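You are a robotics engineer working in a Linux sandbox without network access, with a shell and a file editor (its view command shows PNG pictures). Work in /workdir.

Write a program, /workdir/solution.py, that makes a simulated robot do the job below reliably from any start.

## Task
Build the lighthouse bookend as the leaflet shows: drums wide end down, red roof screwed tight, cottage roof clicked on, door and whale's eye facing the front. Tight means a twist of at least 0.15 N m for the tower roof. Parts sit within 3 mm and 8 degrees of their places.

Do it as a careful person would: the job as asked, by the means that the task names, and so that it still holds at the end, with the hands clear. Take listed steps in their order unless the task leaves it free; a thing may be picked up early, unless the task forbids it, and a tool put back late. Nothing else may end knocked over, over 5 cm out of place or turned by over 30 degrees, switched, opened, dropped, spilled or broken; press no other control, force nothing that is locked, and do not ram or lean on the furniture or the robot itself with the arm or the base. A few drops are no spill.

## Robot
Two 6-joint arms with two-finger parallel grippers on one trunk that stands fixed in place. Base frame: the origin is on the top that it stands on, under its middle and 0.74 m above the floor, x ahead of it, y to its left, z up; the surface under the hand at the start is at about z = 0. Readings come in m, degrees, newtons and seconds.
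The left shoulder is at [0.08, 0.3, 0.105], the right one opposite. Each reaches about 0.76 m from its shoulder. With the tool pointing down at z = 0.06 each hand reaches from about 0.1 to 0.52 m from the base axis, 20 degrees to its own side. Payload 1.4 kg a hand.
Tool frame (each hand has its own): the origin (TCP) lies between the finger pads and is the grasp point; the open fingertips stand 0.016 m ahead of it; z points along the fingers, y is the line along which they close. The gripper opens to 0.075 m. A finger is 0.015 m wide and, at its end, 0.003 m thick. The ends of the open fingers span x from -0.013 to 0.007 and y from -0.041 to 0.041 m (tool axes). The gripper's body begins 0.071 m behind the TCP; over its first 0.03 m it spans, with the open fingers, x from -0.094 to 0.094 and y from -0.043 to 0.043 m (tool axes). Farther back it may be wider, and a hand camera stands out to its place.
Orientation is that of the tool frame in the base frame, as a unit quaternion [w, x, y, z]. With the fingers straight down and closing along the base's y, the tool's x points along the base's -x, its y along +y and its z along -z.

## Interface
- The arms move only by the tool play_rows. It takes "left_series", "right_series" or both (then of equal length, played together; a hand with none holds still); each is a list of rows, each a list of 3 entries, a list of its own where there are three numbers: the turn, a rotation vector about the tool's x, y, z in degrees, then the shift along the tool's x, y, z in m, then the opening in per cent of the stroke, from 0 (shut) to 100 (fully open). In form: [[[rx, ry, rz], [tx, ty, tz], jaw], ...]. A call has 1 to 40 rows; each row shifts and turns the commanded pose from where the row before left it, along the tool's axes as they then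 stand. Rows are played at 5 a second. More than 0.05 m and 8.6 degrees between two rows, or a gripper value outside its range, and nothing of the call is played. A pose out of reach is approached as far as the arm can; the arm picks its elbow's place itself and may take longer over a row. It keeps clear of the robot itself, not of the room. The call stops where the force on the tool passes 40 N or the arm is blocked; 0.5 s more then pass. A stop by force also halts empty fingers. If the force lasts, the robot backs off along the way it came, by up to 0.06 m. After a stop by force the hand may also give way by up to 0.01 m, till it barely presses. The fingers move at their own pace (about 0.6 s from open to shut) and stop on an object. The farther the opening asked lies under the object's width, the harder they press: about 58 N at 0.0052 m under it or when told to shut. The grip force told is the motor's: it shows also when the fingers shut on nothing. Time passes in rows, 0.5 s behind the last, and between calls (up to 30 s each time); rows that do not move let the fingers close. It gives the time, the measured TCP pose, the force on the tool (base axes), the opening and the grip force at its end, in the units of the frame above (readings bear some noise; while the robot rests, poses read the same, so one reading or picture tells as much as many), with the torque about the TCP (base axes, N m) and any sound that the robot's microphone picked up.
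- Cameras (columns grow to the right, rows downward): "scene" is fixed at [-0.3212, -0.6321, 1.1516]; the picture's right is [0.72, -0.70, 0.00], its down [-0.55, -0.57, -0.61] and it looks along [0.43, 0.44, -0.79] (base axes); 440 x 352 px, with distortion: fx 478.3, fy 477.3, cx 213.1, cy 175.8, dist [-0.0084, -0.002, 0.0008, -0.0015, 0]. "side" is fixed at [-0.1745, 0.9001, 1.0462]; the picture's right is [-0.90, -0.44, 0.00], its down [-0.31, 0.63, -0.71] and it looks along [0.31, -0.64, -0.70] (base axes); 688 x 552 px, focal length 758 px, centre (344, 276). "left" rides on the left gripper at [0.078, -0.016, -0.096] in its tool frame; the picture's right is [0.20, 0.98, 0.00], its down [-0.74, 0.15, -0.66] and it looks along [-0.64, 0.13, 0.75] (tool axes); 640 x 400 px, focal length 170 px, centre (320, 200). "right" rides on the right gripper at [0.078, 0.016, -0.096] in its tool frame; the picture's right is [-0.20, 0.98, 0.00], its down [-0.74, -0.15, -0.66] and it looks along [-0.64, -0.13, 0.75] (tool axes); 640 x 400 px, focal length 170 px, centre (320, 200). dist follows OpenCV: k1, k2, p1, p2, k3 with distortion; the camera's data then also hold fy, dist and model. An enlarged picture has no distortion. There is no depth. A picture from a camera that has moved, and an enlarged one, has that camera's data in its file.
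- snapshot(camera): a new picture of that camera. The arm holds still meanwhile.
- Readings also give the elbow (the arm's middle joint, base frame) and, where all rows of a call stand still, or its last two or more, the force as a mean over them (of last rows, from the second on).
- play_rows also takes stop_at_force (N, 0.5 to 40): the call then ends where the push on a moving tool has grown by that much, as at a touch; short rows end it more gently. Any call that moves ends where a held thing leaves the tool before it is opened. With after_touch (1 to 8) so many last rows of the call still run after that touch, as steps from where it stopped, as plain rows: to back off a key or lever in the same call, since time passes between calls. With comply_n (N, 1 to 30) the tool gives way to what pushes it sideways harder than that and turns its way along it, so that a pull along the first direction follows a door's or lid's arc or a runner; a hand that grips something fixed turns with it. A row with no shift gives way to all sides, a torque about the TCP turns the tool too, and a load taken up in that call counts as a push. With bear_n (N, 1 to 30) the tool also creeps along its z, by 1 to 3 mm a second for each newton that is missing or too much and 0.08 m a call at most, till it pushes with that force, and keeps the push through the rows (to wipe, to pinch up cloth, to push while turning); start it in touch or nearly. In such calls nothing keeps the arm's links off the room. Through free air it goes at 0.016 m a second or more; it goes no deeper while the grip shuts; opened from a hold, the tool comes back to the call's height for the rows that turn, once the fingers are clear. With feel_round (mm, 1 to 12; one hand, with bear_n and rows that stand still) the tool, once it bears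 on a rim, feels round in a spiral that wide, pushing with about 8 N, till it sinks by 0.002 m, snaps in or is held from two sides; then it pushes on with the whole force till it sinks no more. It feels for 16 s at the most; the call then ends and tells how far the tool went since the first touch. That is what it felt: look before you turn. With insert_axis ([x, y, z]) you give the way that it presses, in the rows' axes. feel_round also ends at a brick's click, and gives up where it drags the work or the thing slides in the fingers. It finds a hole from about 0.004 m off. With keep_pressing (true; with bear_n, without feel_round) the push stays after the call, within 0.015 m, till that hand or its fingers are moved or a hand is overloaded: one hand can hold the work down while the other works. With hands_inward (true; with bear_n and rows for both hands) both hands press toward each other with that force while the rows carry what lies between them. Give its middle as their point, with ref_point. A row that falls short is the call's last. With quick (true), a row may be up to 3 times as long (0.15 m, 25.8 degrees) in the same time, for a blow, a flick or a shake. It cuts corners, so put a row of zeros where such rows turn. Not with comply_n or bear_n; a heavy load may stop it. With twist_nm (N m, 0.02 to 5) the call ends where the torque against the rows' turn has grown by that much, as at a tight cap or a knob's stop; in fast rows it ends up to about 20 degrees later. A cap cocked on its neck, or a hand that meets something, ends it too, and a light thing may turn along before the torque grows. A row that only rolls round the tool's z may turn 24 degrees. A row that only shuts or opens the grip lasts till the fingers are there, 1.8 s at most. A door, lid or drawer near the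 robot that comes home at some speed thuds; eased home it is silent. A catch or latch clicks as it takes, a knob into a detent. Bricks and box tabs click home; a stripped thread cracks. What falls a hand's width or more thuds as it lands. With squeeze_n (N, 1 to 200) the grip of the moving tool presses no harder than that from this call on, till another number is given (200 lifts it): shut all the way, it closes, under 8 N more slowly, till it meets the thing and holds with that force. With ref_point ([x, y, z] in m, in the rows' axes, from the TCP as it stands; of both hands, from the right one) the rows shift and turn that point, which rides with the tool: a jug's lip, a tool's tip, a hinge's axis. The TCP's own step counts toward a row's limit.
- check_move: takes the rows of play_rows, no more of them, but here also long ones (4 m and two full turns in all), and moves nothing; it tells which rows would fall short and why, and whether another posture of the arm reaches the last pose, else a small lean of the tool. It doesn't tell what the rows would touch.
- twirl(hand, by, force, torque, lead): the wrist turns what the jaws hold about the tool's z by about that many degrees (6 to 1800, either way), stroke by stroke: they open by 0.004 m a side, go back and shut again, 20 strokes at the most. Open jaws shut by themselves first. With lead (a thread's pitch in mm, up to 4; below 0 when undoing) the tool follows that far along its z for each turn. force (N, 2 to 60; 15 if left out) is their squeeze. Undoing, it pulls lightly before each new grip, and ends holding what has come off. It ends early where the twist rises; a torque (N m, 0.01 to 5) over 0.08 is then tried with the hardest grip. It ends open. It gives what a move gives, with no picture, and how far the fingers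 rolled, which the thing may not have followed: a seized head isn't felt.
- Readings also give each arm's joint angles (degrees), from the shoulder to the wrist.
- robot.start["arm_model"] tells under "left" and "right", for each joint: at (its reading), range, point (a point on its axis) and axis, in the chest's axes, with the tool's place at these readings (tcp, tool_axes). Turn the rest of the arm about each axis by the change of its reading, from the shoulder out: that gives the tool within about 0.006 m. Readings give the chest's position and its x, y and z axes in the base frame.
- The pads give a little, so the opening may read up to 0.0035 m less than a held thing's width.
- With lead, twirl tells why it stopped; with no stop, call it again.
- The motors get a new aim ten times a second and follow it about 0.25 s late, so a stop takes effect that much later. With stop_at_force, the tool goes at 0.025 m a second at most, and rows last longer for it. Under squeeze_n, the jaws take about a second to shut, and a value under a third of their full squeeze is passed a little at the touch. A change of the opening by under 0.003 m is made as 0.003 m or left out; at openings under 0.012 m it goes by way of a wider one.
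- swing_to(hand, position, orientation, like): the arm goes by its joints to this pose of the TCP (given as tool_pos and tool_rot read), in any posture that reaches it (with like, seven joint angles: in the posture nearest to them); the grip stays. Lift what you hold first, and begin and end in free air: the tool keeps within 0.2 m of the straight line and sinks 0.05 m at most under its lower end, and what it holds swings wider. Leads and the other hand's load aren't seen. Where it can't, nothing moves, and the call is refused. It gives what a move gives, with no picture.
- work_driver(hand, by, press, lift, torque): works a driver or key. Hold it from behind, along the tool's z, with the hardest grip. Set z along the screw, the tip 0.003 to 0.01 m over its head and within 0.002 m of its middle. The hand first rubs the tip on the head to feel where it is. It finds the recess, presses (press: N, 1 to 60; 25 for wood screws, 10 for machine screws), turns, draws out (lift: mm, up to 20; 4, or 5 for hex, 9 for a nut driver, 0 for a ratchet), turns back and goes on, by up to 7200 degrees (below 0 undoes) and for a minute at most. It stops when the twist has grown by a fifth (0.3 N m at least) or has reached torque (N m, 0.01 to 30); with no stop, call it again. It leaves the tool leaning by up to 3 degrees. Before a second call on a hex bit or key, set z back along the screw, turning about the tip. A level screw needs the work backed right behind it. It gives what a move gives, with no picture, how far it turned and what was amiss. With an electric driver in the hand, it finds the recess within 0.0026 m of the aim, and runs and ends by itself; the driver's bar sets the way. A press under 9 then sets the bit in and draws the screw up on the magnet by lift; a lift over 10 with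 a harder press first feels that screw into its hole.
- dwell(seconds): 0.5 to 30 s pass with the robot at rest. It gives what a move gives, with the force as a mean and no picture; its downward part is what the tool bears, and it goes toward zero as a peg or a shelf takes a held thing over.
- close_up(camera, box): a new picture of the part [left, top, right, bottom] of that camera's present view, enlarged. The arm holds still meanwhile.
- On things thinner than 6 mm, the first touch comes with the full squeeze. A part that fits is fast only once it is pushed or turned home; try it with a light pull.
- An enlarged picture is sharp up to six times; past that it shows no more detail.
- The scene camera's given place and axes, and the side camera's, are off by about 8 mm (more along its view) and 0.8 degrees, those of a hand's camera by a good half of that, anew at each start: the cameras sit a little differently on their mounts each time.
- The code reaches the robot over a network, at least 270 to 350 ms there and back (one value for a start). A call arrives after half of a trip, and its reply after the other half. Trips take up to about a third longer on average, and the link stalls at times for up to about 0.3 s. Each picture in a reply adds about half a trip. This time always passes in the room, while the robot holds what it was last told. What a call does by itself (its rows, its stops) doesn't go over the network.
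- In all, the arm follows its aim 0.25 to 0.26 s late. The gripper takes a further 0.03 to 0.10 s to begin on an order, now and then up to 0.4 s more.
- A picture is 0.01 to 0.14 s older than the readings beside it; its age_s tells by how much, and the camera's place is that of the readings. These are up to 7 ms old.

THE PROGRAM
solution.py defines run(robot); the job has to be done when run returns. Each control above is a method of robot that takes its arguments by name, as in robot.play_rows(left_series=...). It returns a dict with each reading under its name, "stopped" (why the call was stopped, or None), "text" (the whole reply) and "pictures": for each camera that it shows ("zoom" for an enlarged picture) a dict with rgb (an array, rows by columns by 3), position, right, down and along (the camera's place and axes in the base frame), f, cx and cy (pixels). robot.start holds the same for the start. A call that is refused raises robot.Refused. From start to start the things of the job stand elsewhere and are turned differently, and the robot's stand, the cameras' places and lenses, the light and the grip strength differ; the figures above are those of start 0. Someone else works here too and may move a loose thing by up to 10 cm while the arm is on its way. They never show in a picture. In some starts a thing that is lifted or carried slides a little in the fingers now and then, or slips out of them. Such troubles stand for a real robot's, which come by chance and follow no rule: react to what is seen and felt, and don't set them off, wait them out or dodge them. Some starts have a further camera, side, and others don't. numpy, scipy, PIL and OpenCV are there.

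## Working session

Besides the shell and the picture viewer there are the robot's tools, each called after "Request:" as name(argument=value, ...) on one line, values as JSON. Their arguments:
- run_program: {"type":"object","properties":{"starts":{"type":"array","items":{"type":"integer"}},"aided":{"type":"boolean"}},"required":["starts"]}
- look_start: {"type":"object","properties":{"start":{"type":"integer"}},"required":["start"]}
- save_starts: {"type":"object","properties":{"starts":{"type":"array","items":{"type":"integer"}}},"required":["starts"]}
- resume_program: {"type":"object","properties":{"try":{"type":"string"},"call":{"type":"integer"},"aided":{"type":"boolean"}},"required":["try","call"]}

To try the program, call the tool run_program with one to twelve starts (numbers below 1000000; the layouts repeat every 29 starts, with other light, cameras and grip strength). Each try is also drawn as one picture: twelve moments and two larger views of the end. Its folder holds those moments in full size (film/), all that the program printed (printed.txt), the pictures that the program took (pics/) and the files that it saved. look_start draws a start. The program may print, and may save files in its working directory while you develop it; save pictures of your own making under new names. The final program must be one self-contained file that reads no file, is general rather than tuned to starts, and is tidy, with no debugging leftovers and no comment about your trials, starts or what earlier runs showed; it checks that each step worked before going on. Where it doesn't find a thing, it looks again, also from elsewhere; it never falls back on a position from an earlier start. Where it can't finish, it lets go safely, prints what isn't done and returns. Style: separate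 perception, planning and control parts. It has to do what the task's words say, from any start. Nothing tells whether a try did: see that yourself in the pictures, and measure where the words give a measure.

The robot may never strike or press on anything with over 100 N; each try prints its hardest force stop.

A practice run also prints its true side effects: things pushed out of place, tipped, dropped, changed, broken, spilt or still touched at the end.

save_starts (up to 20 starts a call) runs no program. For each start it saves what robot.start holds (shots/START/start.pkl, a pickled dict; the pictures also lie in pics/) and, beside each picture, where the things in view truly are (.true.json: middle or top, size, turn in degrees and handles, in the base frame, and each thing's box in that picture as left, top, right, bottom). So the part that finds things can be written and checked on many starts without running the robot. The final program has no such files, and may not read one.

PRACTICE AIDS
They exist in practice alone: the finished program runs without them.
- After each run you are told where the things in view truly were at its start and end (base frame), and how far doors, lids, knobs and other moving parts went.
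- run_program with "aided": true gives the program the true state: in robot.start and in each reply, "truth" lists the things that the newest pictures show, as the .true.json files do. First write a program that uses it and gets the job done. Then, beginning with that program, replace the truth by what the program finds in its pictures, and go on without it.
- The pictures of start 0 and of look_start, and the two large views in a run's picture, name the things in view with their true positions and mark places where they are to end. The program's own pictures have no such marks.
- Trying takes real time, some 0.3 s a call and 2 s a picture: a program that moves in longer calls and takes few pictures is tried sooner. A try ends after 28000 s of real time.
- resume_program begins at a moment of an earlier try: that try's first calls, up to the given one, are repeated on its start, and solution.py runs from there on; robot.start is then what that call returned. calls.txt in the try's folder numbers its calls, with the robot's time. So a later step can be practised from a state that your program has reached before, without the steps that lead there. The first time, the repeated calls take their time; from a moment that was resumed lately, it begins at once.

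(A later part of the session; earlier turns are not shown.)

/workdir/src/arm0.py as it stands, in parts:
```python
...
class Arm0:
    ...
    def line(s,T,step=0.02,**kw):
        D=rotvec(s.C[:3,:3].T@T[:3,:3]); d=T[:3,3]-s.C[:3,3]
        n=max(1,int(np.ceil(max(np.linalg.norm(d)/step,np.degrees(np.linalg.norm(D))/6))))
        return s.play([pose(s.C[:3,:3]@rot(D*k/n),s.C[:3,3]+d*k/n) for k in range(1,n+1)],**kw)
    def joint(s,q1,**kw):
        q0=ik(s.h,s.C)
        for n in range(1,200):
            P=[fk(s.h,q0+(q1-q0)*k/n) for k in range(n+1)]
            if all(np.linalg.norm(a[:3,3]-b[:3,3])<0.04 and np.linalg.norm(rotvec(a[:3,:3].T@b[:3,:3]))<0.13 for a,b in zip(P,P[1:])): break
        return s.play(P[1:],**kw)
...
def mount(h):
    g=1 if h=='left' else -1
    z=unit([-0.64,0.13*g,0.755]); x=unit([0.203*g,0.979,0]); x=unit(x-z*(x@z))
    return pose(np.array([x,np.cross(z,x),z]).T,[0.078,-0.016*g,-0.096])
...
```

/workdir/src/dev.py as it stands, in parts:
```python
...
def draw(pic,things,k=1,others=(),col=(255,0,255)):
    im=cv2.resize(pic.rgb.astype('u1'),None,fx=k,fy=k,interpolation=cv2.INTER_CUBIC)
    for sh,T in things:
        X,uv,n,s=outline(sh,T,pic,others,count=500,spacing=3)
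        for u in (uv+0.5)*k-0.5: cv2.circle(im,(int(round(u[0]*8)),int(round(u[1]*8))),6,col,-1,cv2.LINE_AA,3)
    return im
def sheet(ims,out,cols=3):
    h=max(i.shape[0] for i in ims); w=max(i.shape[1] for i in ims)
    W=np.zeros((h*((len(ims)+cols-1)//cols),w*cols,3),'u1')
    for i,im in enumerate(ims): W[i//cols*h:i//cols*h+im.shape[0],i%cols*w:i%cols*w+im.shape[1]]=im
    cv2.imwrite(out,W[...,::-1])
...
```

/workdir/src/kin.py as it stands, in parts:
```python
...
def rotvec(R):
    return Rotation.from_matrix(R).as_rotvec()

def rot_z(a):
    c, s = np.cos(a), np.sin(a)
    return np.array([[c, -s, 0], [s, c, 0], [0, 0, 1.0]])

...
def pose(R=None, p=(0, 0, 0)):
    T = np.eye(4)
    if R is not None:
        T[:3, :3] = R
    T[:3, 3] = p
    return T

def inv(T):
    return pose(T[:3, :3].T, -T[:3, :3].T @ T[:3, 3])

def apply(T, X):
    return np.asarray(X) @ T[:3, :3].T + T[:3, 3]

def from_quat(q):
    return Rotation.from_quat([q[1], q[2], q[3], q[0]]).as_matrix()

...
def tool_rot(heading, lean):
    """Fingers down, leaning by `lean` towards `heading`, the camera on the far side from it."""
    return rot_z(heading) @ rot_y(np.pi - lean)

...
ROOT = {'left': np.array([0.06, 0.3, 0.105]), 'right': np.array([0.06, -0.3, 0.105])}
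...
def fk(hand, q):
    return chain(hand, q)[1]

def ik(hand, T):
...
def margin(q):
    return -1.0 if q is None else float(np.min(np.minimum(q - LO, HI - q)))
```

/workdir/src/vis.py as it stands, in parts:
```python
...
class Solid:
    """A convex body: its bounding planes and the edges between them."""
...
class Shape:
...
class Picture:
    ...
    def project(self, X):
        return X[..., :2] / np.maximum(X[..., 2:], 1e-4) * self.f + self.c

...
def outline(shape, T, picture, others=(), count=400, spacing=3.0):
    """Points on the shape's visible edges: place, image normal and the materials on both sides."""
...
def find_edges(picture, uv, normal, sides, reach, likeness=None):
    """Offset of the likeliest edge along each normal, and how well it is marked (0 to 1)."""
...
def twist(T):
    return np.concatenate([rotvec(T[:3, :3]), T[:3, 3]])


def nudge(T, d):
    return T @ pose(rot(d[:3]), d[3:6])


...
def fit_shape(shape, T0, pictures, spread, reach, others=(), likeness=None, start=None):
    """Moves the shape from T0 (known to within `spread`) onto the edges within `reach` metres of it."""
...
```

View /workdir/tmp/a.png

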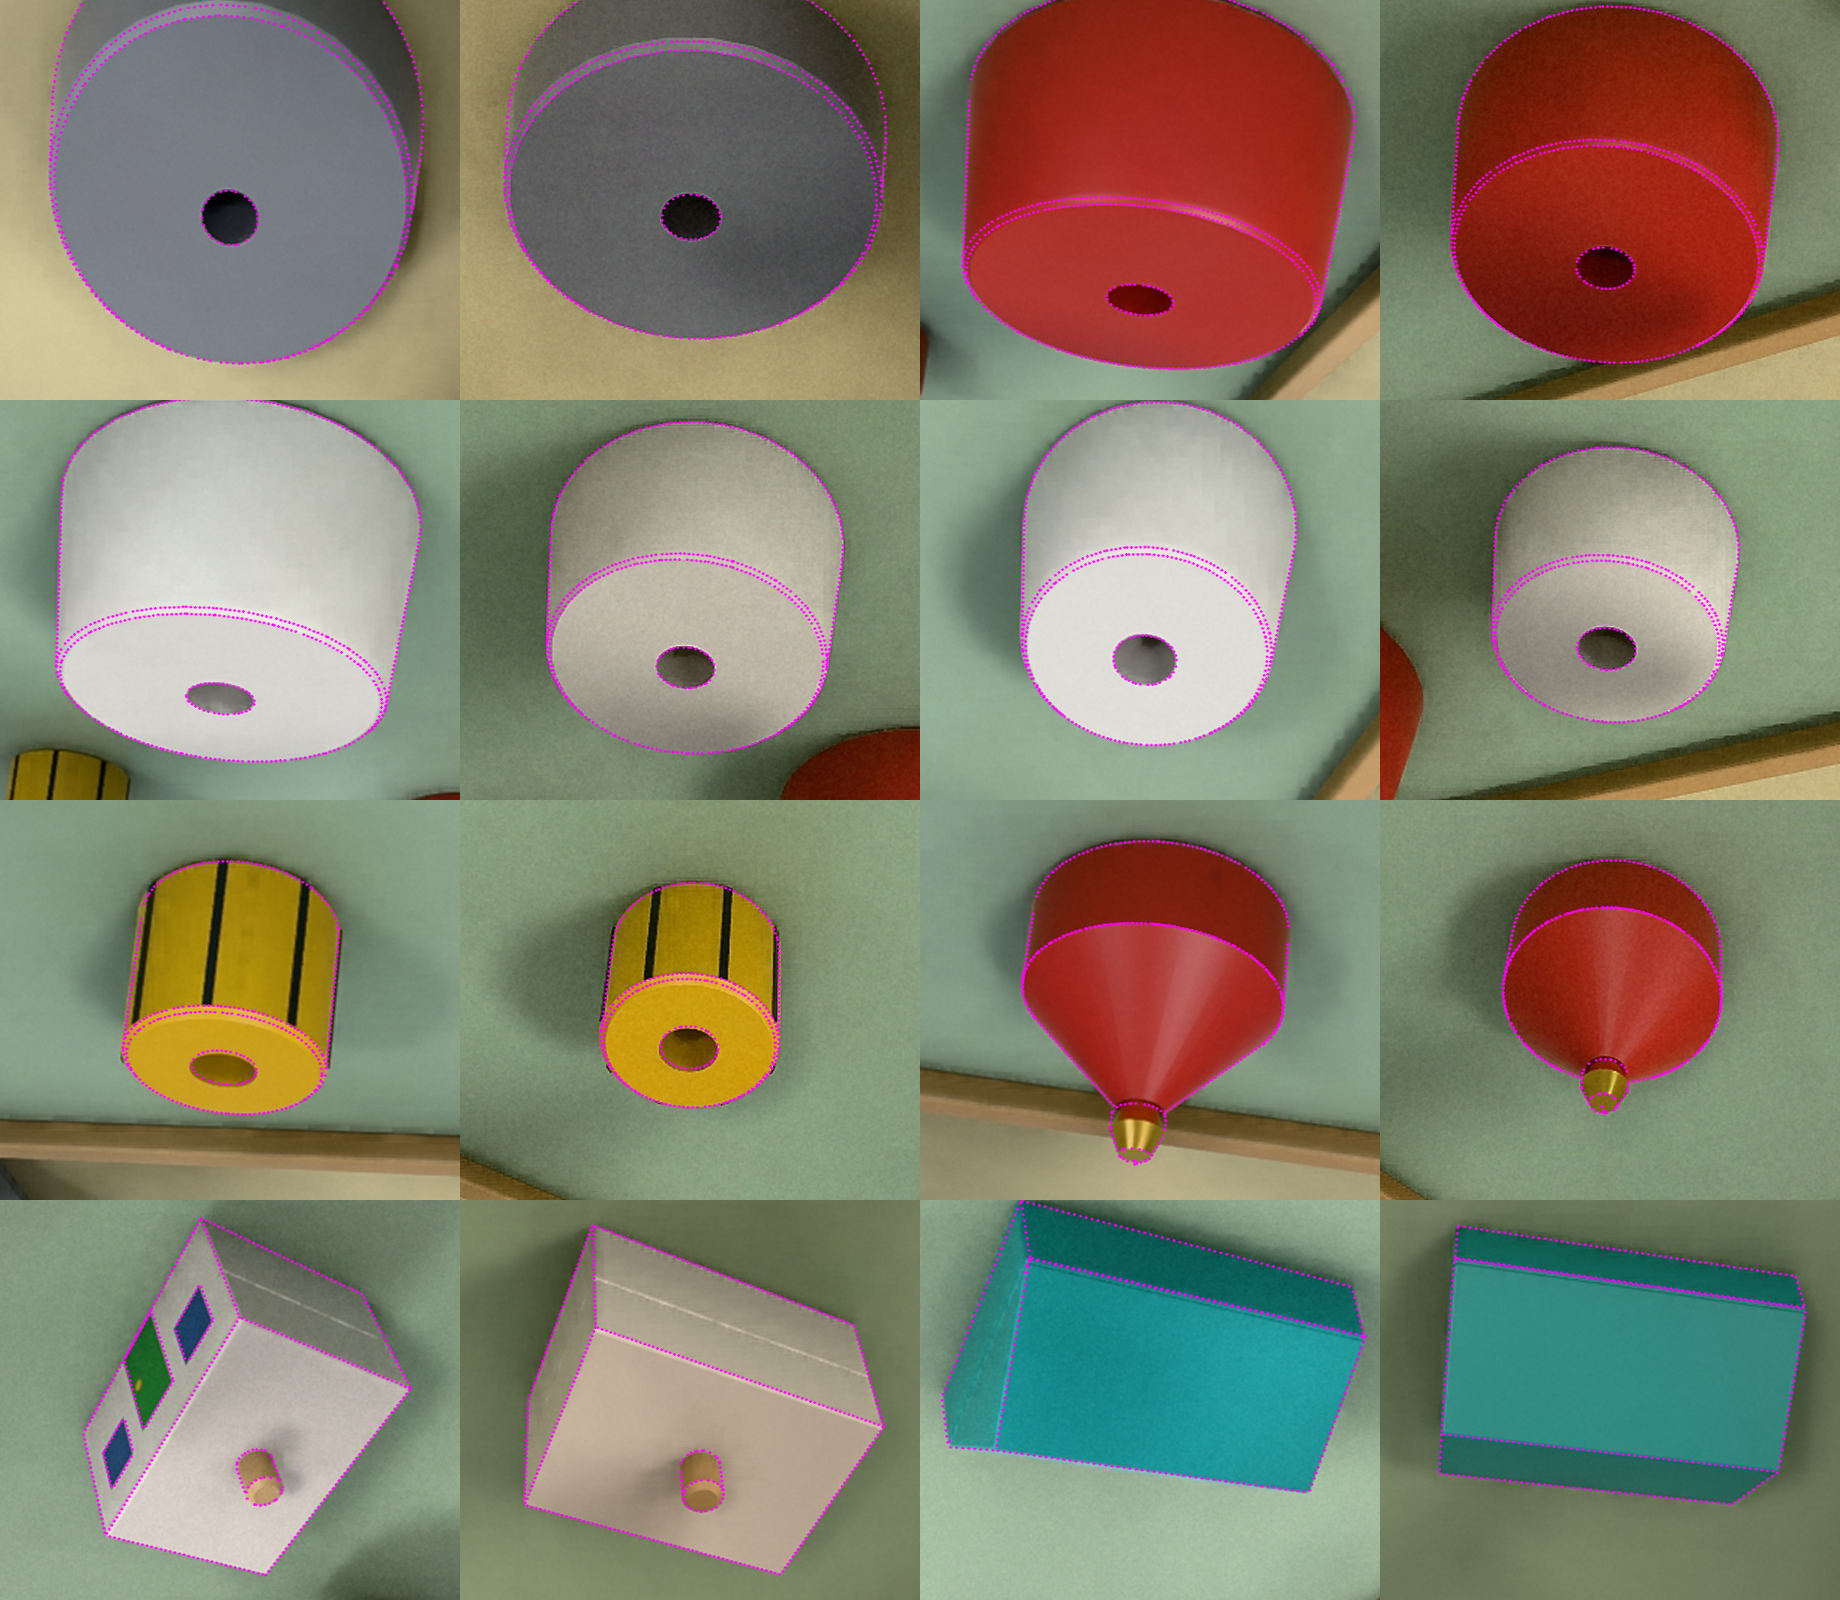

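```bash
cd /workdir; cat > cal_fing.py <<'E'
import sys; sys.path.insert(0,'src')
from dev import *
from arm0 import mount
mm=lambda **k:{a:b/1000 for a,b in k.items()}
par=mm(xt=4,xb=-3,zs=12,t0=2,t1=3,zk=-2,tk=6,tb=28,xs=-7,xk=-22,x=7)
def make(p,gap):
    S=[]
    for s in(-1,1):
        g=gap/2
        ring=lambda z,x0,x1,t:[(x,s*y,z) for x in(x0,x1) for y in(g,g+t)]
        S.append(Solid(ring(.016,p['xb'],p['xt'],p['t0'])+ring(p['zs'],p['xs'],p['x'],p['t1'])+ring(p['zk'],p['xk'],p['x'],p['tk']),'finger'))
        S.append(Solid(ring(p['zk'],p['xk'],p['x'],p['tk'])+ring(-.055,-.088,p['x'],p['tb']),'finger'))
    return Shape(S)
if __name__=='__main__':
  ims=[]
  for s in (9,23):
    TR,log=pickle.load(open(f'runs/009_start{s}/views.pkl','rb'))
    for L in log[:6]:
        h=L['h']; pic=Picture(L['zoom']); gap=L['r'][h+'_gripper_width']
        T0=inv(mount(h)); sh=make(par,gap)
        G=inv(pose(from_quat(L['r'][h+'_tool_rot']),L['r'][h+'_tool_pos']))@pic.given
        f=fit_shape(sh,T0,[pic],[.01,.01,.01,.005,.005,.005],0.008)
        print(h,gap,round(f.found,2),twist(inv(T0)@f.T)*[57,57,57,1e3,1e3,1e3],twist(T0@G)*[57,57,57,1e3,1e3,1e3])
        pic.rgb=255*(pic.rgb/255)**0.5
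        if s==9: ims.append(draw(pic,[(sh,f.T)],1.5))
  sheet(ims,'tmp/a.png',2)
E
python3 cal_fing.py
```

```text
left 0.075 0.3 [ 0.34 -0.14 -0.12 -1.88 -0.81 -2.53] [-0.18  0.18  0.01  0.47 -0.14  0.61]
left 0.0449 0.38 [ 0.43 -0.09  0.18 -2.2  -0.9  -2.53] [-0.23  0.13  0.03  0.69 -0.57  0.29]
left 0.0231 0.33 [ 0.01  0.02 -0.05 -2.28  0.29 -0.85] [-0.29  0.18  0.03  0.65 -0.76  0.32]
right 0.075 0.45 [-0.03 -0.06 -0.35  0.99  1.74  0.06] [-0.14 -0.13 -0.01  0.72 -0.5   0.47]
right 0.0449 0.41 [ 0.04  0.12 -0.21 -2.12  0.07  1.48] [-0.17 -0.1   0.01  0.44 -0.55  0.03]
right 0.0231 0.4 [-0.08  0.12  0.07 -1.01  0.79  0.02] [-0.15 -0.13  0.02  0.68 -0.46  0.33]
left 0.075 0.54 [-0.49  0.13 -0.05 -1.23  0.69  0.08] [-0.16  0.07  0.05  0.65 -0.64  0.48]
left 0.0451 0.51 [-0.37  0.01  0.1  -1.42  0.84 -0.23] [-0.15  0.06  0.07  0.69 -0.62  0.57]
left 0.023 0.54 [-0.31  0.11 -0.01 -0.42  0.46 -2.01] [-0.15  0.04  0.08  0.78 -0.61  0.53]
right 0.075 0.3 [ 0.08  0.03 -0.09 -2.06 -1.3   0.38] [-0.25 -0.31 -0.06  0.84 -0.47 -0.18]
right 0.0451 0.28 [ 0.23 -0.01 -0.06 -2.44 -0.2   2.16] [-0.25 -0.33 -0.07  0.84 -0.47 -0.18]
right 0.023 0.31 [ 0.21 -0.   -0.01 -0.85  0.95 -0.37] [-0.25 -0.33 -0.07  0.93 -0.48 -0.14]
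```

View /workdir/tmp/a.png

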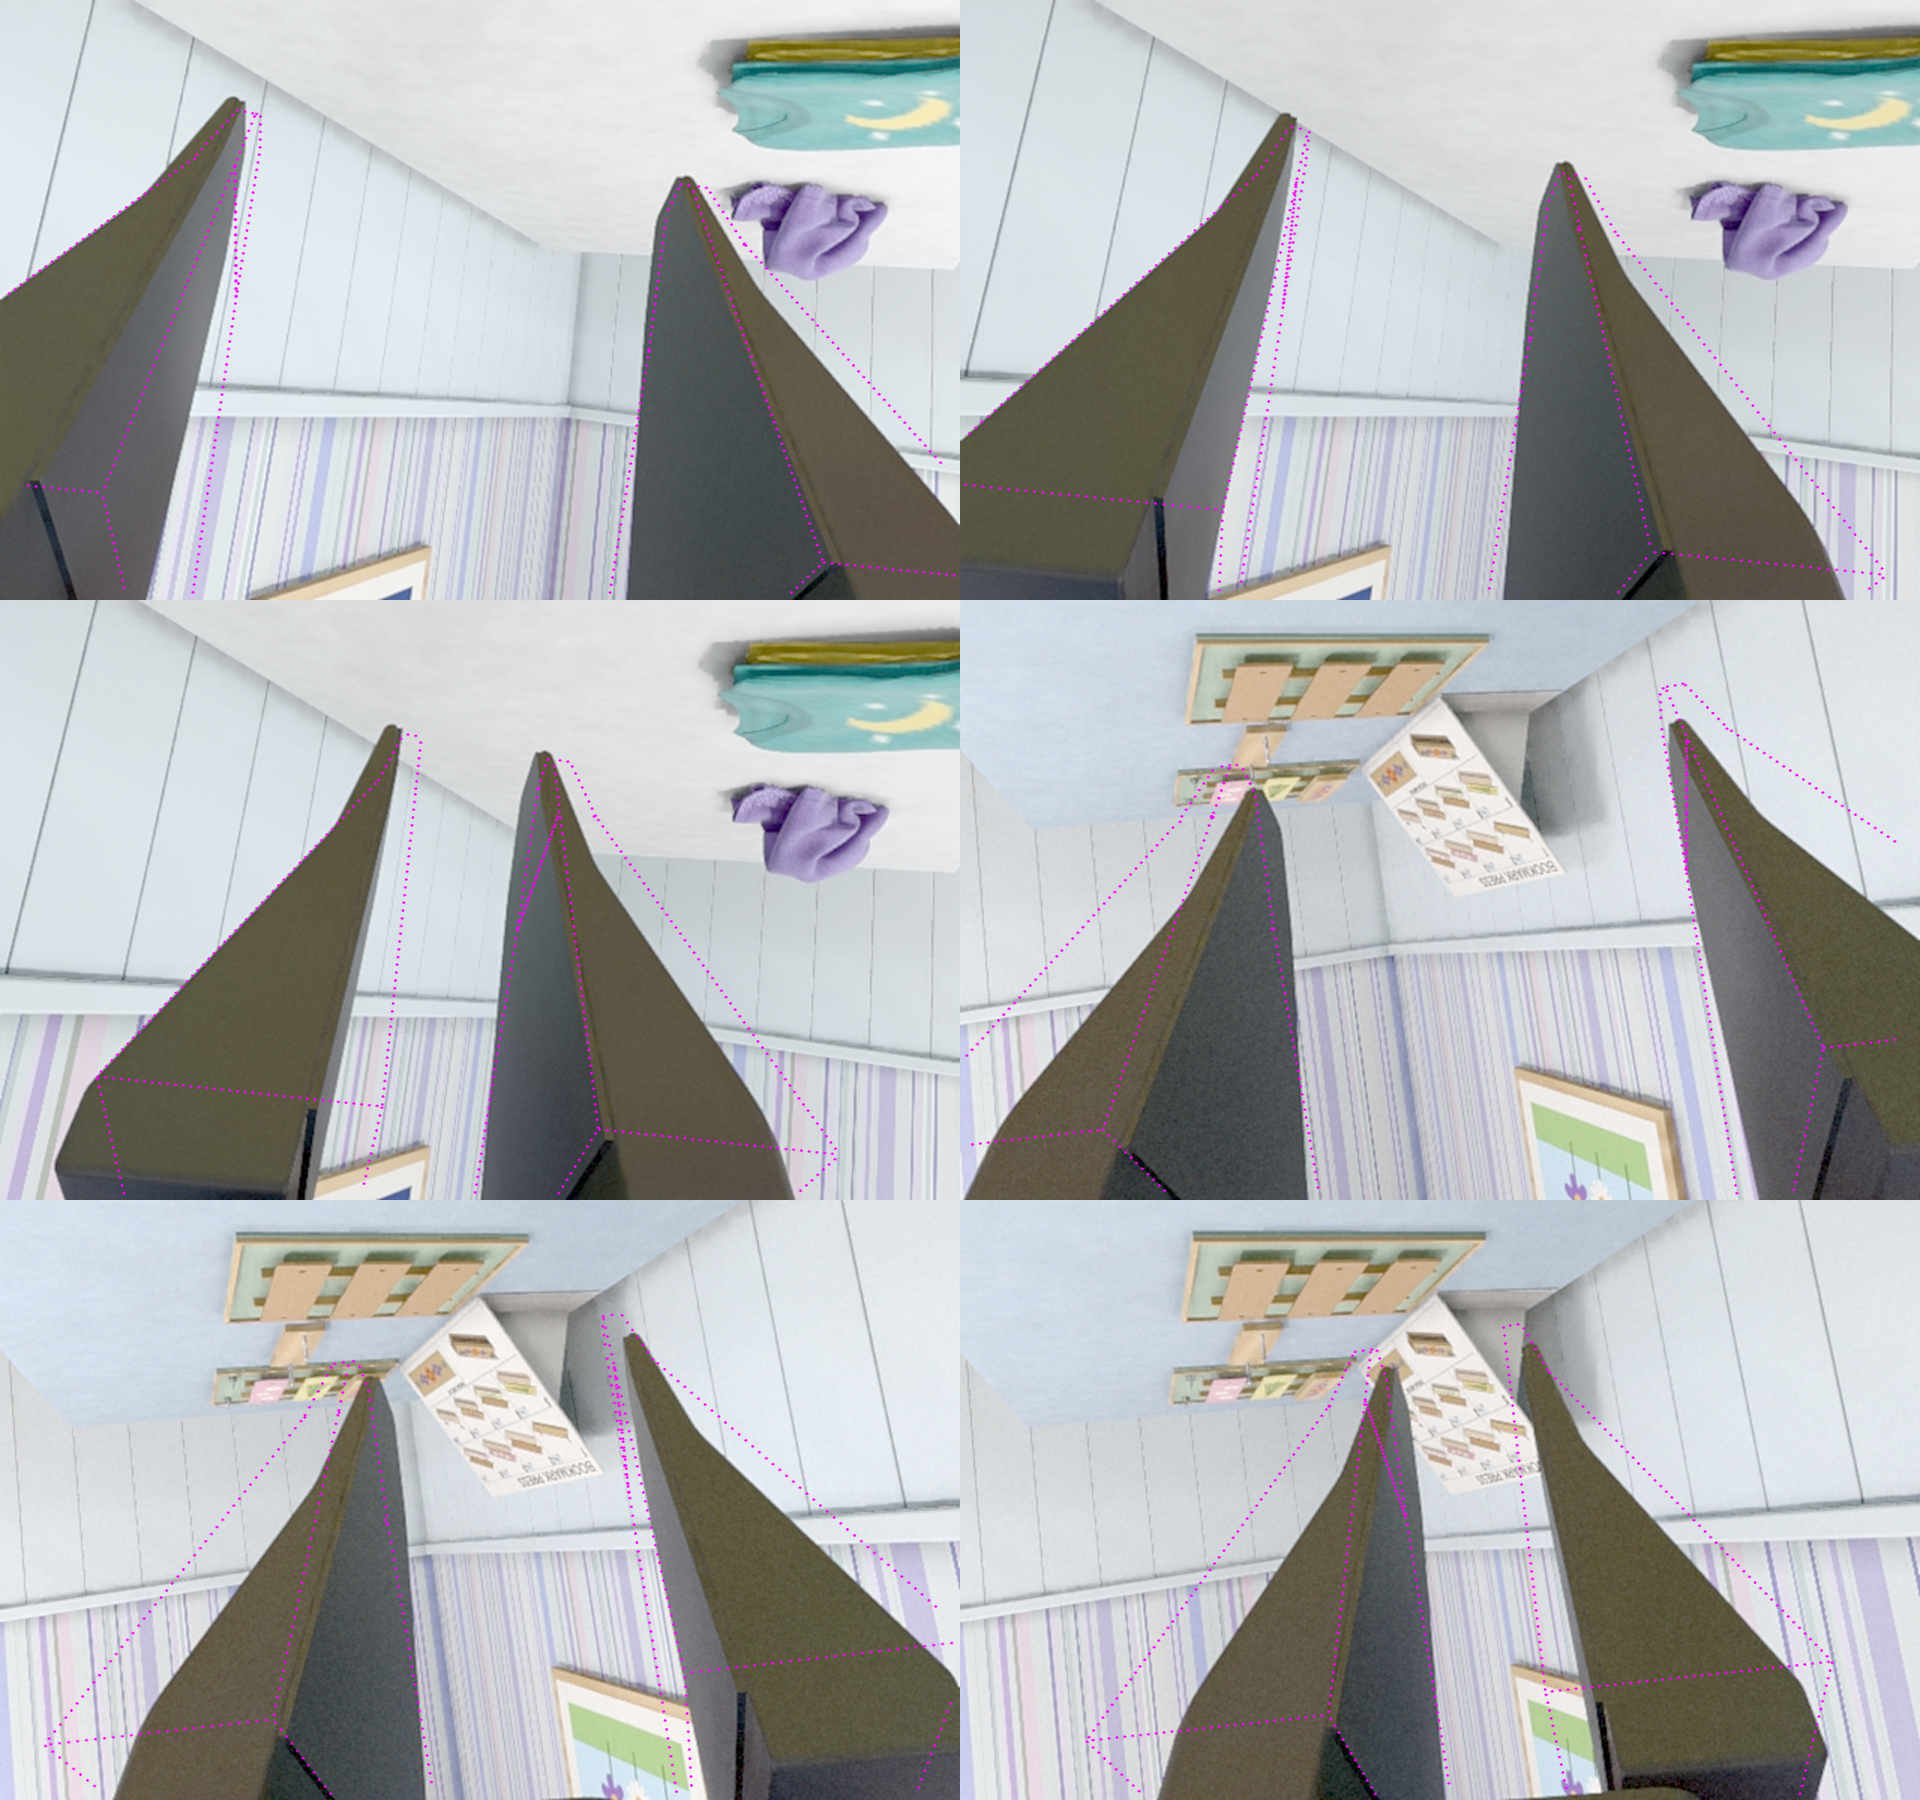

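```bash
cd /workdir; cat > /tmp/s3.py <<'E'
import sys; sys.path.insert(0,'/workdir/src')
from dev import *
from arm0 import mount
from scipy.optimize import least_squares
TR,log=pickle.load(open('runs/009_start9/views.pkl','rb'))
O={'tip':[[(234,98),(684,177)],[(326,114),(604,162)],[(391,125),(544,152)],[(295,190),(720,120)],[(372,176),(633,134)],[(428,168),(570,145)]],
'pad':[[(36,482),(833,563)],[(198,498),(708,551)],[(311,510),(612,540)],[(168,548),(888,480)],[(288,538),(742,493)],[(376,527),(641,502)]],
'kink':[[(140,201),(762,292)],[(260,208),(666,262)],[(337,222),(596,265)],[(225,300),(795,222)],[(322,283),(692,238)],[(385,272),(622,238)]],
'base':[[None,None],[None,(853,530)],[(92,484),(760,508)],[(58,505),None],[(152,505),(955,478)],[(232,505),(728,485)]],
'back':[[None,(657,218)],[None,(580,200)],[None,(523,190)],[(320,228),None],[(394,215),None],[(448,205),None]]}
def res(x,show=False):
    r=[]
    for k,(n,o) in enumerate(O.items()):
        p=x[12+3*k:15+3*k]
        for i in range(6):
            L=log[i]; pic=Picture(L['zoom']); T=nudge(inv(mount(L['h'])),x[:6] if i<3 else x[6:12]); g=L['r'][L['h']+'_gripper_width']/2
            for s,uv in zip((-1,1),o[i]):
                if uv: r+=list(pic.project(apply(T,[p[0],s*(g+p[1]),p[2]]))-((np.array(uv)+.5)/1.5-.5))
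    return np.r_[r,x[:12]/np.tile([.006]*3+[.003]*3,2),(x[14]-.016)/.0005]
x=least_squares(res,np.r_[np.zeros(12),0,0,.016,.007,0,-.05,.007,.005,0,.007,.03,-.05,-.007,0,.012],x_scale=.001).x
print(x[:12].reshape(2,6)*[57,57,57,1e3,1e3,1e3]); print(dict(zip(O,(x[12:].reshape(-1,3)*1e3).round(1).tolist()))); print(res(x).std())
E
python3 /tmp/s3.py
```

```text
[[ 0.96 -0.41 -0.02  4.22 -3.76 -8.94]
 [-2.6   0.42 -0.53 -4.15  3.55 -3.05]]
{'tip': [4.9, 0.6, 15.7], 'pad': [0.2, 4.3, -48.1], 'kink': [4.8, 6.0, -9.9], 'base': [1.5, 22.3, -45.8], 'back': [-7.2, 0.9, 18.9]}
6.883017104918387
```

```bash
cd /workdir; cat >> /tmp/s3.py <<'E'
x=least_squares(res,x,x_scale=.001,loss='cauchy').x
print(x[:12].reshape(2,6)*[57,57,57,1e3,1e3,1e3]); print(dict(zip(O,(x[12:].reshape(-1,3)*1e3).round(1).tolist()))); print(res(x).round(0))
print([(L['zoom']['f'],L['zoom']['cx'],L['zoom']['cy'],L['wide']['f']) for L in log[:6]])
E
python3 /tmp/s3.py | tail -n +5
```

```text
[[ 0.2  -0.    0.25  1.51 -3.1  -3.61]
 [-0.62  0.   -0.03 -6.04  3.15  1.42]]
{'tip': [3.5, 1.8, 16.0], 'pad': [3.8, 3.7, -53.8], 'kink': [5.5, 7.1, -12.7], 'base': [-6.6, 27.7, -48.2], 'back': [-6.0, 0.3, 16.1]}
[  0.  -0.   0.  -1.   0.  -0.   0.   0.  -0.   0.   0.  -0.   0.  -0.  -1.   0.  -0.   1.  -0.   0.  -0.  -0.   1.  -0.  -1.  -0.  -0.   0.   0.   0.  -3.  -1.   0.  -0.  -4.   0.   1.  -0.   0.
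  -0.  -1.  -1.   0.   0.  -0.   1.   0.   1.   1.  -6.   0.  -3.  -2.   1.   1.   7.   0.   0.  -0.  -2.   1.  -3.   4.  -6.  -5.  -0.   2.  -7.  -2.   1.  -1.   1.  -8.  23.  -0.   2.   0.  32.
  -0.  36.   3.  30. -12.  -2.  -0.  25.  75.  -0.   0.  -2.  -0.   1.  -1.   1.   0.  -2.  -0.  -1.  -0.   0.   1.  -0.   1.   1.  -1.  -1.  -2.   0.  -0.  -2.   1.   0.  -0.]
[(507.0, 320.0, 150.7, 169.5), (507.0, 320.0, 150.7, 169.5), (507.0, 320.0, 150.7, 169.5), (507.0, 320.0, 150.7, 169.5), (507.0, 320.0, 150.7, 169.5), (507.0, 320.0, 150.7, 169.5)]
```

```bash
cd /workdir; cat > cal_fing.py <<'E'
import sys; sys.path.insert(0,'src')
from dev import *
from arm0 import mount
mm=lambda **k:{a:b/1000 for a,b in k.items()}
par=mm(xp0=3,xm0=-3,y0=.8,t0=1.8, xp1=5.5,xm1=-7,y1=.8,t1=2.6,z1=13.5, xp2=5.5,xm2=-33,y2=1.8,t2=5.3,z2=-12.7, xp3=4,xm3=-80,y3=3.7,t3=20)
def make(p,gap):
    S=[]; p={**p,'z0':.016,'z3':-.050}
    for s in(-1,1):
        ring=lambda k:[(p[x+k],s*(gap/2+p['y'+k]+t),p['z'+k]) for x in('xp','xm') for t in(0,p['t'+k])]
        S.append(Solid(ring('0')+ring('1')+ring('2'),'finger'))
        S.append(Solid(ring('2')+ring('3'),'finger'))
    return Shape(S)
def sil(sh,T,pic,**k):
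    X,uv,n,s=outline(sh,T,pic,**k); m=(s.min(1)==0)&(X[:,2]>-0.044); return X[m],uv[m],n[m],s[m]
if __name__=='__main__':
  V=[]; Ts=[]
  for s in (9,23):
    TR,log=pickle.load(open(f'runs/009_start{s}/views.pkl','rb'))
    for i,L in enumerate(log[:6]):
        h=L['h']
        if i%3==0: Ts.append([inv(mount(h)),np.zeros(6)])
        V.append((Picture(L['zoom']),L['r'][h+'_gripper_width'],len(Ts)-1))
  Ts[0][1]=np.array([.2,0,.25,1.5,-3.1,-3.6])/[57,57,57,1e3,1e3,1e3]; Ts[1][1]=np.array([-.6,0,0,-6,3.1,1.4])/[57,57,57,1e3,1e3,1e3]
  free=list(par); n=len(free); p0=dict(par)
  for it,reach in enumerate([30,30,25,20,15,10,8,5,5,3,3,3]):
    H=np.diag(np.r_[np.full(n,1/.002**2),np.tile([1/.005**2]*3+[1/.003**2]*3,4)]); g=-H@np.r_[[par[k]-p0[k] for k in free],np.concatenate([t[1] for t in Ts])]; allm=[]
    for pic,gap,j in V:
        T=nudge(*Ts[j]); X,uv,nn,s=sil(make(par,gap),T,pic); off,w=find_edges(pic,uv,nn,s,reach,lambda c,m:np.where(m>0,c.max(-1)<70,c.max(-1)>50))
        seen=apply(T,X); ac=nn*pic.f/seen[:,2:]; gg=np.column_stack([ac,-(ac*seen[:,:2]).sum(1)/seen[:,2]])@T[:3,:3]
        J=np.zeros((len(X),n+24)); J[:,n+6*j:n+6*j+6]=np.hstack([np.cross(X,gg),gg])
        for a,k in enumerate(free):
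            X2,uv2,n2,_=sil(make({**par,k:par[k]+.0002},gap),T,pic,count=3000,spacing=1); d,i=cKDTree(uv2).query(uv); c=(n2[i]*nn).sum(1); ok=(np.abs(c)>.95)&(d<3)
            J[:,a]=np.where(ok,((uv2[i]-uv)*n2[i]).sum(1)/np.where(ok,c,1),0)/.0002
        w=w/(1+(off/(reach/3))**2)**2/max(1,reach/4)**2/5; H+=J.T@(J*w[:,None]); g+=J.T@(w*off); allm.append(off[w>0])
    d=np.linalg.solve(H,g)
    for a,k in enumerate(free): par[k]+=d[a]
    for j in range(4): Ts[j][1]=Ts[j][1]+d[n+6*j:n+6*j+6]
  print(np.concatenate(allm).std(),{k:round(float(v)*1e3,1) for k,v in par.items()}); print(np.array([t[1] for t in Ts])*[57,57,57,1e3,1e3,1e3])
  ims=[]
  for pic,gap,j in V[::3]+V[2::6]:
        pic.rgb=255*(pic.rgb/255)**0.5; ims.append(draw(pic,[(make(par,gap),nudge(*Ts[j]))],1.2))
  sheet(ims,'tmp/a.png',2)
E
time python3 cal_fing.py
```

```text
0.7094836353924893 {'xp0': 3.2, 'xm0': -2.9, 'y0': 0.4, 't0': 2.4, 'xp1': 3.9, 'xm1': -8.3, 'y1': -0.1, 't1': 3.0, 'z1': 14.8, 'xp2': 3.9, 'xm2': -31.6, 'y2': 0.8, 't2': 6.7, 'z2': -11.7, 'xp3': 3.7, 'xm3': -75.9, 'y3': 4.7, 't3': 18.8}
[[ 0.18 -0.11  0.13  1.67 -3.03 -3.51]
 [-0.62 -0.11  0.08 -5.54  2.96  1.34]
 [-0.13  0.23 -0.18  1.86  1.63  3.26]
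 [ 0.36 -0.18  0.27  4.03 -2.27 -6.46]]
real	0m14.763s
user	0m14.844s
sys	0m0.124s
```

View /workdir/tmp/a.png

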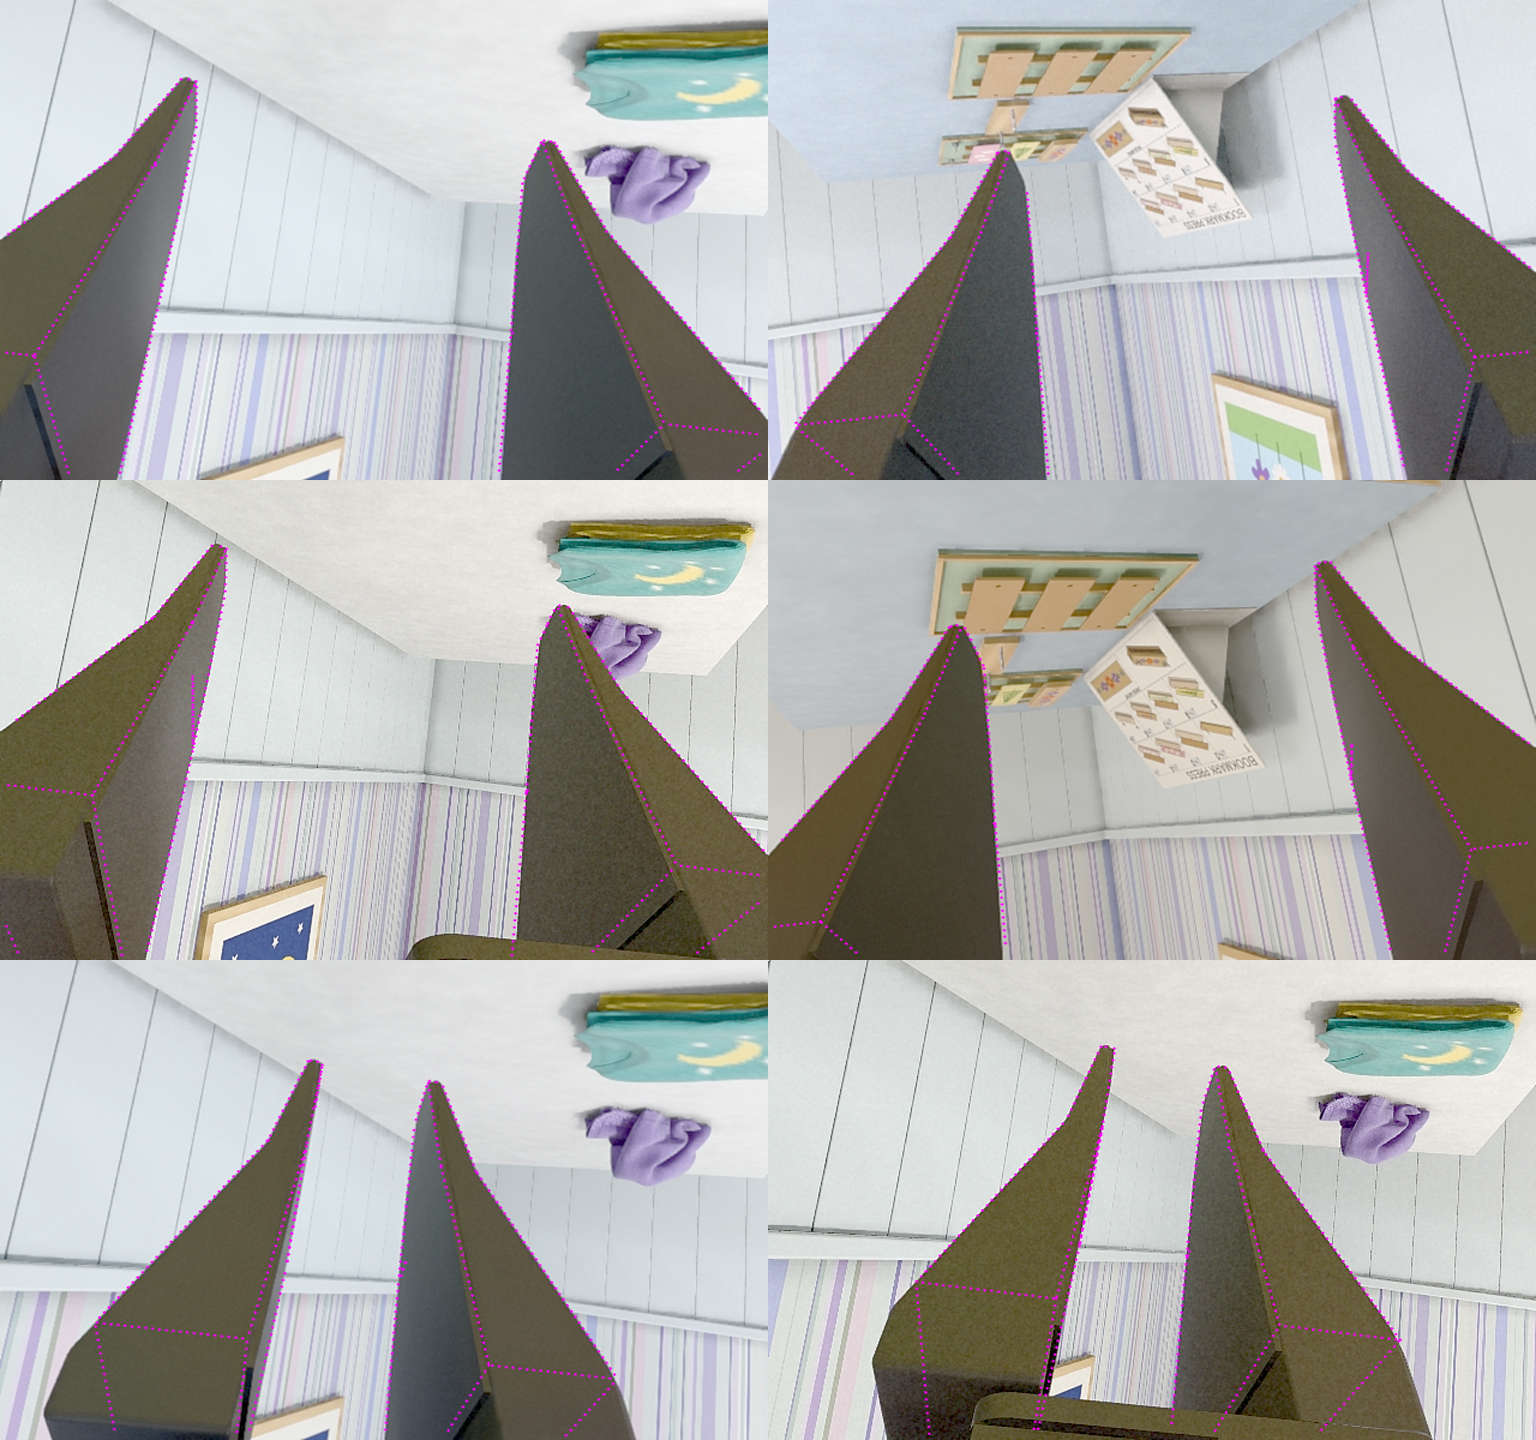

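```bash
cd /workdir
cat > solution.py <<'E'
import sys; sys.path.insert(0,'/workdir/src')
from arm0 import *
import pickle
def run(robot):
    h='left'; a=Arm0(robot,h); out=[]
    def err(tag):
        T=a.T(); e=np.r_[(T[:3,3]-a.C[:3,3])*1e3,np.degrees(rotvec(T[:3,:3]@a.C[:3,:3].T))]
        out.append('%-8s t=%5.1f %s F=%s'%(tag,a.r['t'],np.round(e,1),np.round(a.r[h+'_ft_force'],0)))
    q=a.q(); a.line(pose(tool_rot(q[0],np.radians(30)),a.C[:3,3]+rot_z(q[0])@[-0.03,0,0.12]))
    for az,hd in ((0,0),(0.5,0.6)):
        T=pose(tool_rot(az+hd,np.radians(28)),ROOT[h]*[1,1,0]+rot_z(az)@[0.33,0,0.2])
        a.joint(ik(h,T)); err('arrive')
        for i in range(6): a.r=robot.dwell(seconds=0.5); err('dwell')
        for d in ([1,0,0],[0,1,0],[0,-2,0]):
            a.line(pose(a.C[:3,:3],a.C[:3,3]+np.array(d)*1e-3)); err('step')
        for i in range(4): a.line(pose(a.C[:3,:3],a.C[:3,3]+[0,0,-0.012]),step=0.003); err('down')
    open('log.txt','w').write('\n'.join(out))
    # self collision probes
    res=[]
    a.joint(np.radians([0,-10,0,75,0,0]))
    def rows(T):
        q0,q1=ik(h,a.C),ik(h,T); C=a.C; R=[]
        for k in range(1,7):
            P=fk(h,q0+(q1-q0)*k/6); D=inv(C)@P; C=P; R.append([np.degrees(rotvec(D[:3,:3])).tolist(),D[:3,3].tolist(),100])
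        return R
    rng=np.random.default_rng(int(a.r['t']*1000)+int(a.r['left_tool_pos'][0]*1e4))
    n=0
    while n<120:
        az=rng.uniform(-1.7,1.7); T=pose(tool_rot(az+rng.uniform(-2,2),rng.uniform(-.4,.7)),ROOT[h]*[1,1,0]+rot_z(az)@[rng.uniform(.1,.3),0,rng.choice([.02,.05,.1,.18])])
        if margin(ik(h,T))<0.03: continue
        n+=1
        try: r=robot.check_move(left_series=rows(T)); res.append((T,r))
        except robot.Refused as e: res.append((T,{'text':'REF '+str(e)}))
    pickle.dump(res,open('probe.pkl','wb'))
E
```

```text
(no output)
```

Request:
run_program(starts=[9,23])

```text
start 9: the program ran to its end; ended at 86 s after 150 calls; force stops 0; side effects: none; picture: runs/010_start9/film.png
truly, at the start (base frame, m): bookend base middle [0.25, -0.012, 0.083], turned 168.0 degrees; rock disc middle [0.138, 0.15, 0.007], turned 105.0 degrees; large red drum middle [0.361, 0.35, 0.018], turned -157.0 degrees; large white drum middle [0.35, 0.262, 0.018], turned -87.0 degrees; small red drum middle [0.355, 0.177, 0.016], turned -87.0 degrees; small white drum middle [0.255, 0.341, 0.016], turned -87.0 degrees; gallery disc middle [0.456, 0.011, 0.006], turned 57.0 degrees; lantern drum middle [0.442, 0.224, 0.016], turned -87.0 degrees; toy cottage middle [0.259, -0.225, 0.023], turned -126.0 degrees; toy whale middle [0.292, -0.314, 0.025], turned -36.0 degrees; tower roof middle [0.448, 0.311, 0.022], turned -59.0 degrees; cottage roof middle [0.364, -0.216, 0.017], turned -161.0 degrees; tower tray middle [0.35, 0.262, 0.006], turned -87.0 degrees; island tray middle [0.332, -0.291, 0.01], turned -82.0 degrees; lighthouse bookend leaflet middle [0.624, -0.05, 0.133], turned -90.0 degrees
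truly, at the end (base frame, m): bookend base middle [0.25, -0.012, 0.083], turned 168.0 degrees; rock disc middle [0.138, 0.15, 0.007], turned 105.0 degrees; large red drum middle [0.361, 0.35, 0.018], turned -157.0 degrees; large white drum middle [0.35, 0.262, 0.018], turned -87.0 degrees; small red drum middle [0.355, 0.177, 0.016], turned -87.0 degrees; small white drum middle [0.255, 0.341, 0.016], turned -87.0 degrees; gallery disc middle [0.456, 0.011, 0.006], turned 57.0 degrees; lantern drum middle [0.442, 0.224, 0.016], turned -87.0 degrees; toy cottage middle [0.259, -0.225, 0.023], turned -126.0 degrees; toy whale middle [0.292, -0.314, 0.025], turned -36.0 degrees; tower roof middle [0.448, 0.311, 0.022], turned -59.0 degrees; cottage roof middle [0.364, -0.216, 0.017], turned -161.0 degrees; island tray middle [0.332, -0.291, 0.01], turned -82.0 degrees; tower tray middle [0.35, 0.262, 0.006], turned -87.0 degrees; lighthouse bookend leaflet middle [0.624, -0.05, 0.133], turned -90.0 degrees

start 23: the program ran to its end; ended at 83 s after 150 calls; force stops 0; side effects: none; picture: runs/010_start23/film.png
truly, at the start (base frame, m): bookend base middle [0.318, 0.007, 0.083], turned -4.0 degrees; rock disc middle [0.135, 0.151, 0.007], turned 65.0 degrees; large red drum middle [0.328, 0.435, 0.018], turned -91.0 degrees; large white drum middle [0.314, 0.36, 0.018], turned -125.0 degrees; small red drum middle [0.325, 0.265, 0.016], turned -91.0 degrees; small white drum middle [0.259, 0.431, 0.016], turned 9.0 degrees; gallery disc middle [0.211, 0.368, 0.012], turned 25.0 degrees; lantern drum middle [0.406, 0.303, 0.016], turned -168.0 degrees; toy cottage middle [0.228, -0.2, 0.023], turned 86.0 degrees; toy whale middle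 [0.234, -0.309, 0.027], turned -92.0 degrees; tower roof middle [0.404, 0.397, 0.022], turned -10.0 degrees; cottage roof middle [0.349, -0.196, 0.017], turned -92.0 degrees; tower tray middle [0.326, 0.35, 0.006], turned -91.0 degrees; island tray middle [0.317, -0.255, 0.01], turned -92.0 degrees; lighthouse bookend leaflet middle [0.608, 0.036, 0.133], turned -90.0 degrees
truly, at the end (base frame, m): bookend base middle [0.318, 0.007, 0.083], turned -4.0 degrees; rock disc middle [0.135, 0.151, 0.007], turned 65.0 degrees; large red drum middle [0.328, 0.435, 0.018], turned -91.0 degrees; large white drum middle [0.314, 0.36, 0.018], turned -125.0 degrees; small red drum middle [0.325, 0.265, 0.016], turned -91.0 degrees; small white drum middle [0.259, 0.431, 0.016], turned 9.0 degrees; gallery disc middle [0.211, 0.368, 0.012], turned 25.0 degrees; lantern drum middle [0.406, 0.303, 0.016], turned -168.0 degrees; toy cottage middle [0.228, -0.2, 0.023], turned 86.0 degrees; toy whale middle [0.234, -0.309, 0.027], turned -92.0 degrees; tower roof middle [0.404, 0.397, 0.022], turned -10.0 degrees; cottage roof middle [0.349, -0.196, 0.017], turned -92.0 degrees; island tray middle [0.317, -0.255, 0.01], turned -92.0 degrees; tower tray middle [0.326, 0.35, 0.006], turned -91.0 degrees; lighthouse bookend leaflet middle [0.608, 0.036, 0.133], turned -90.0 degrees
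```

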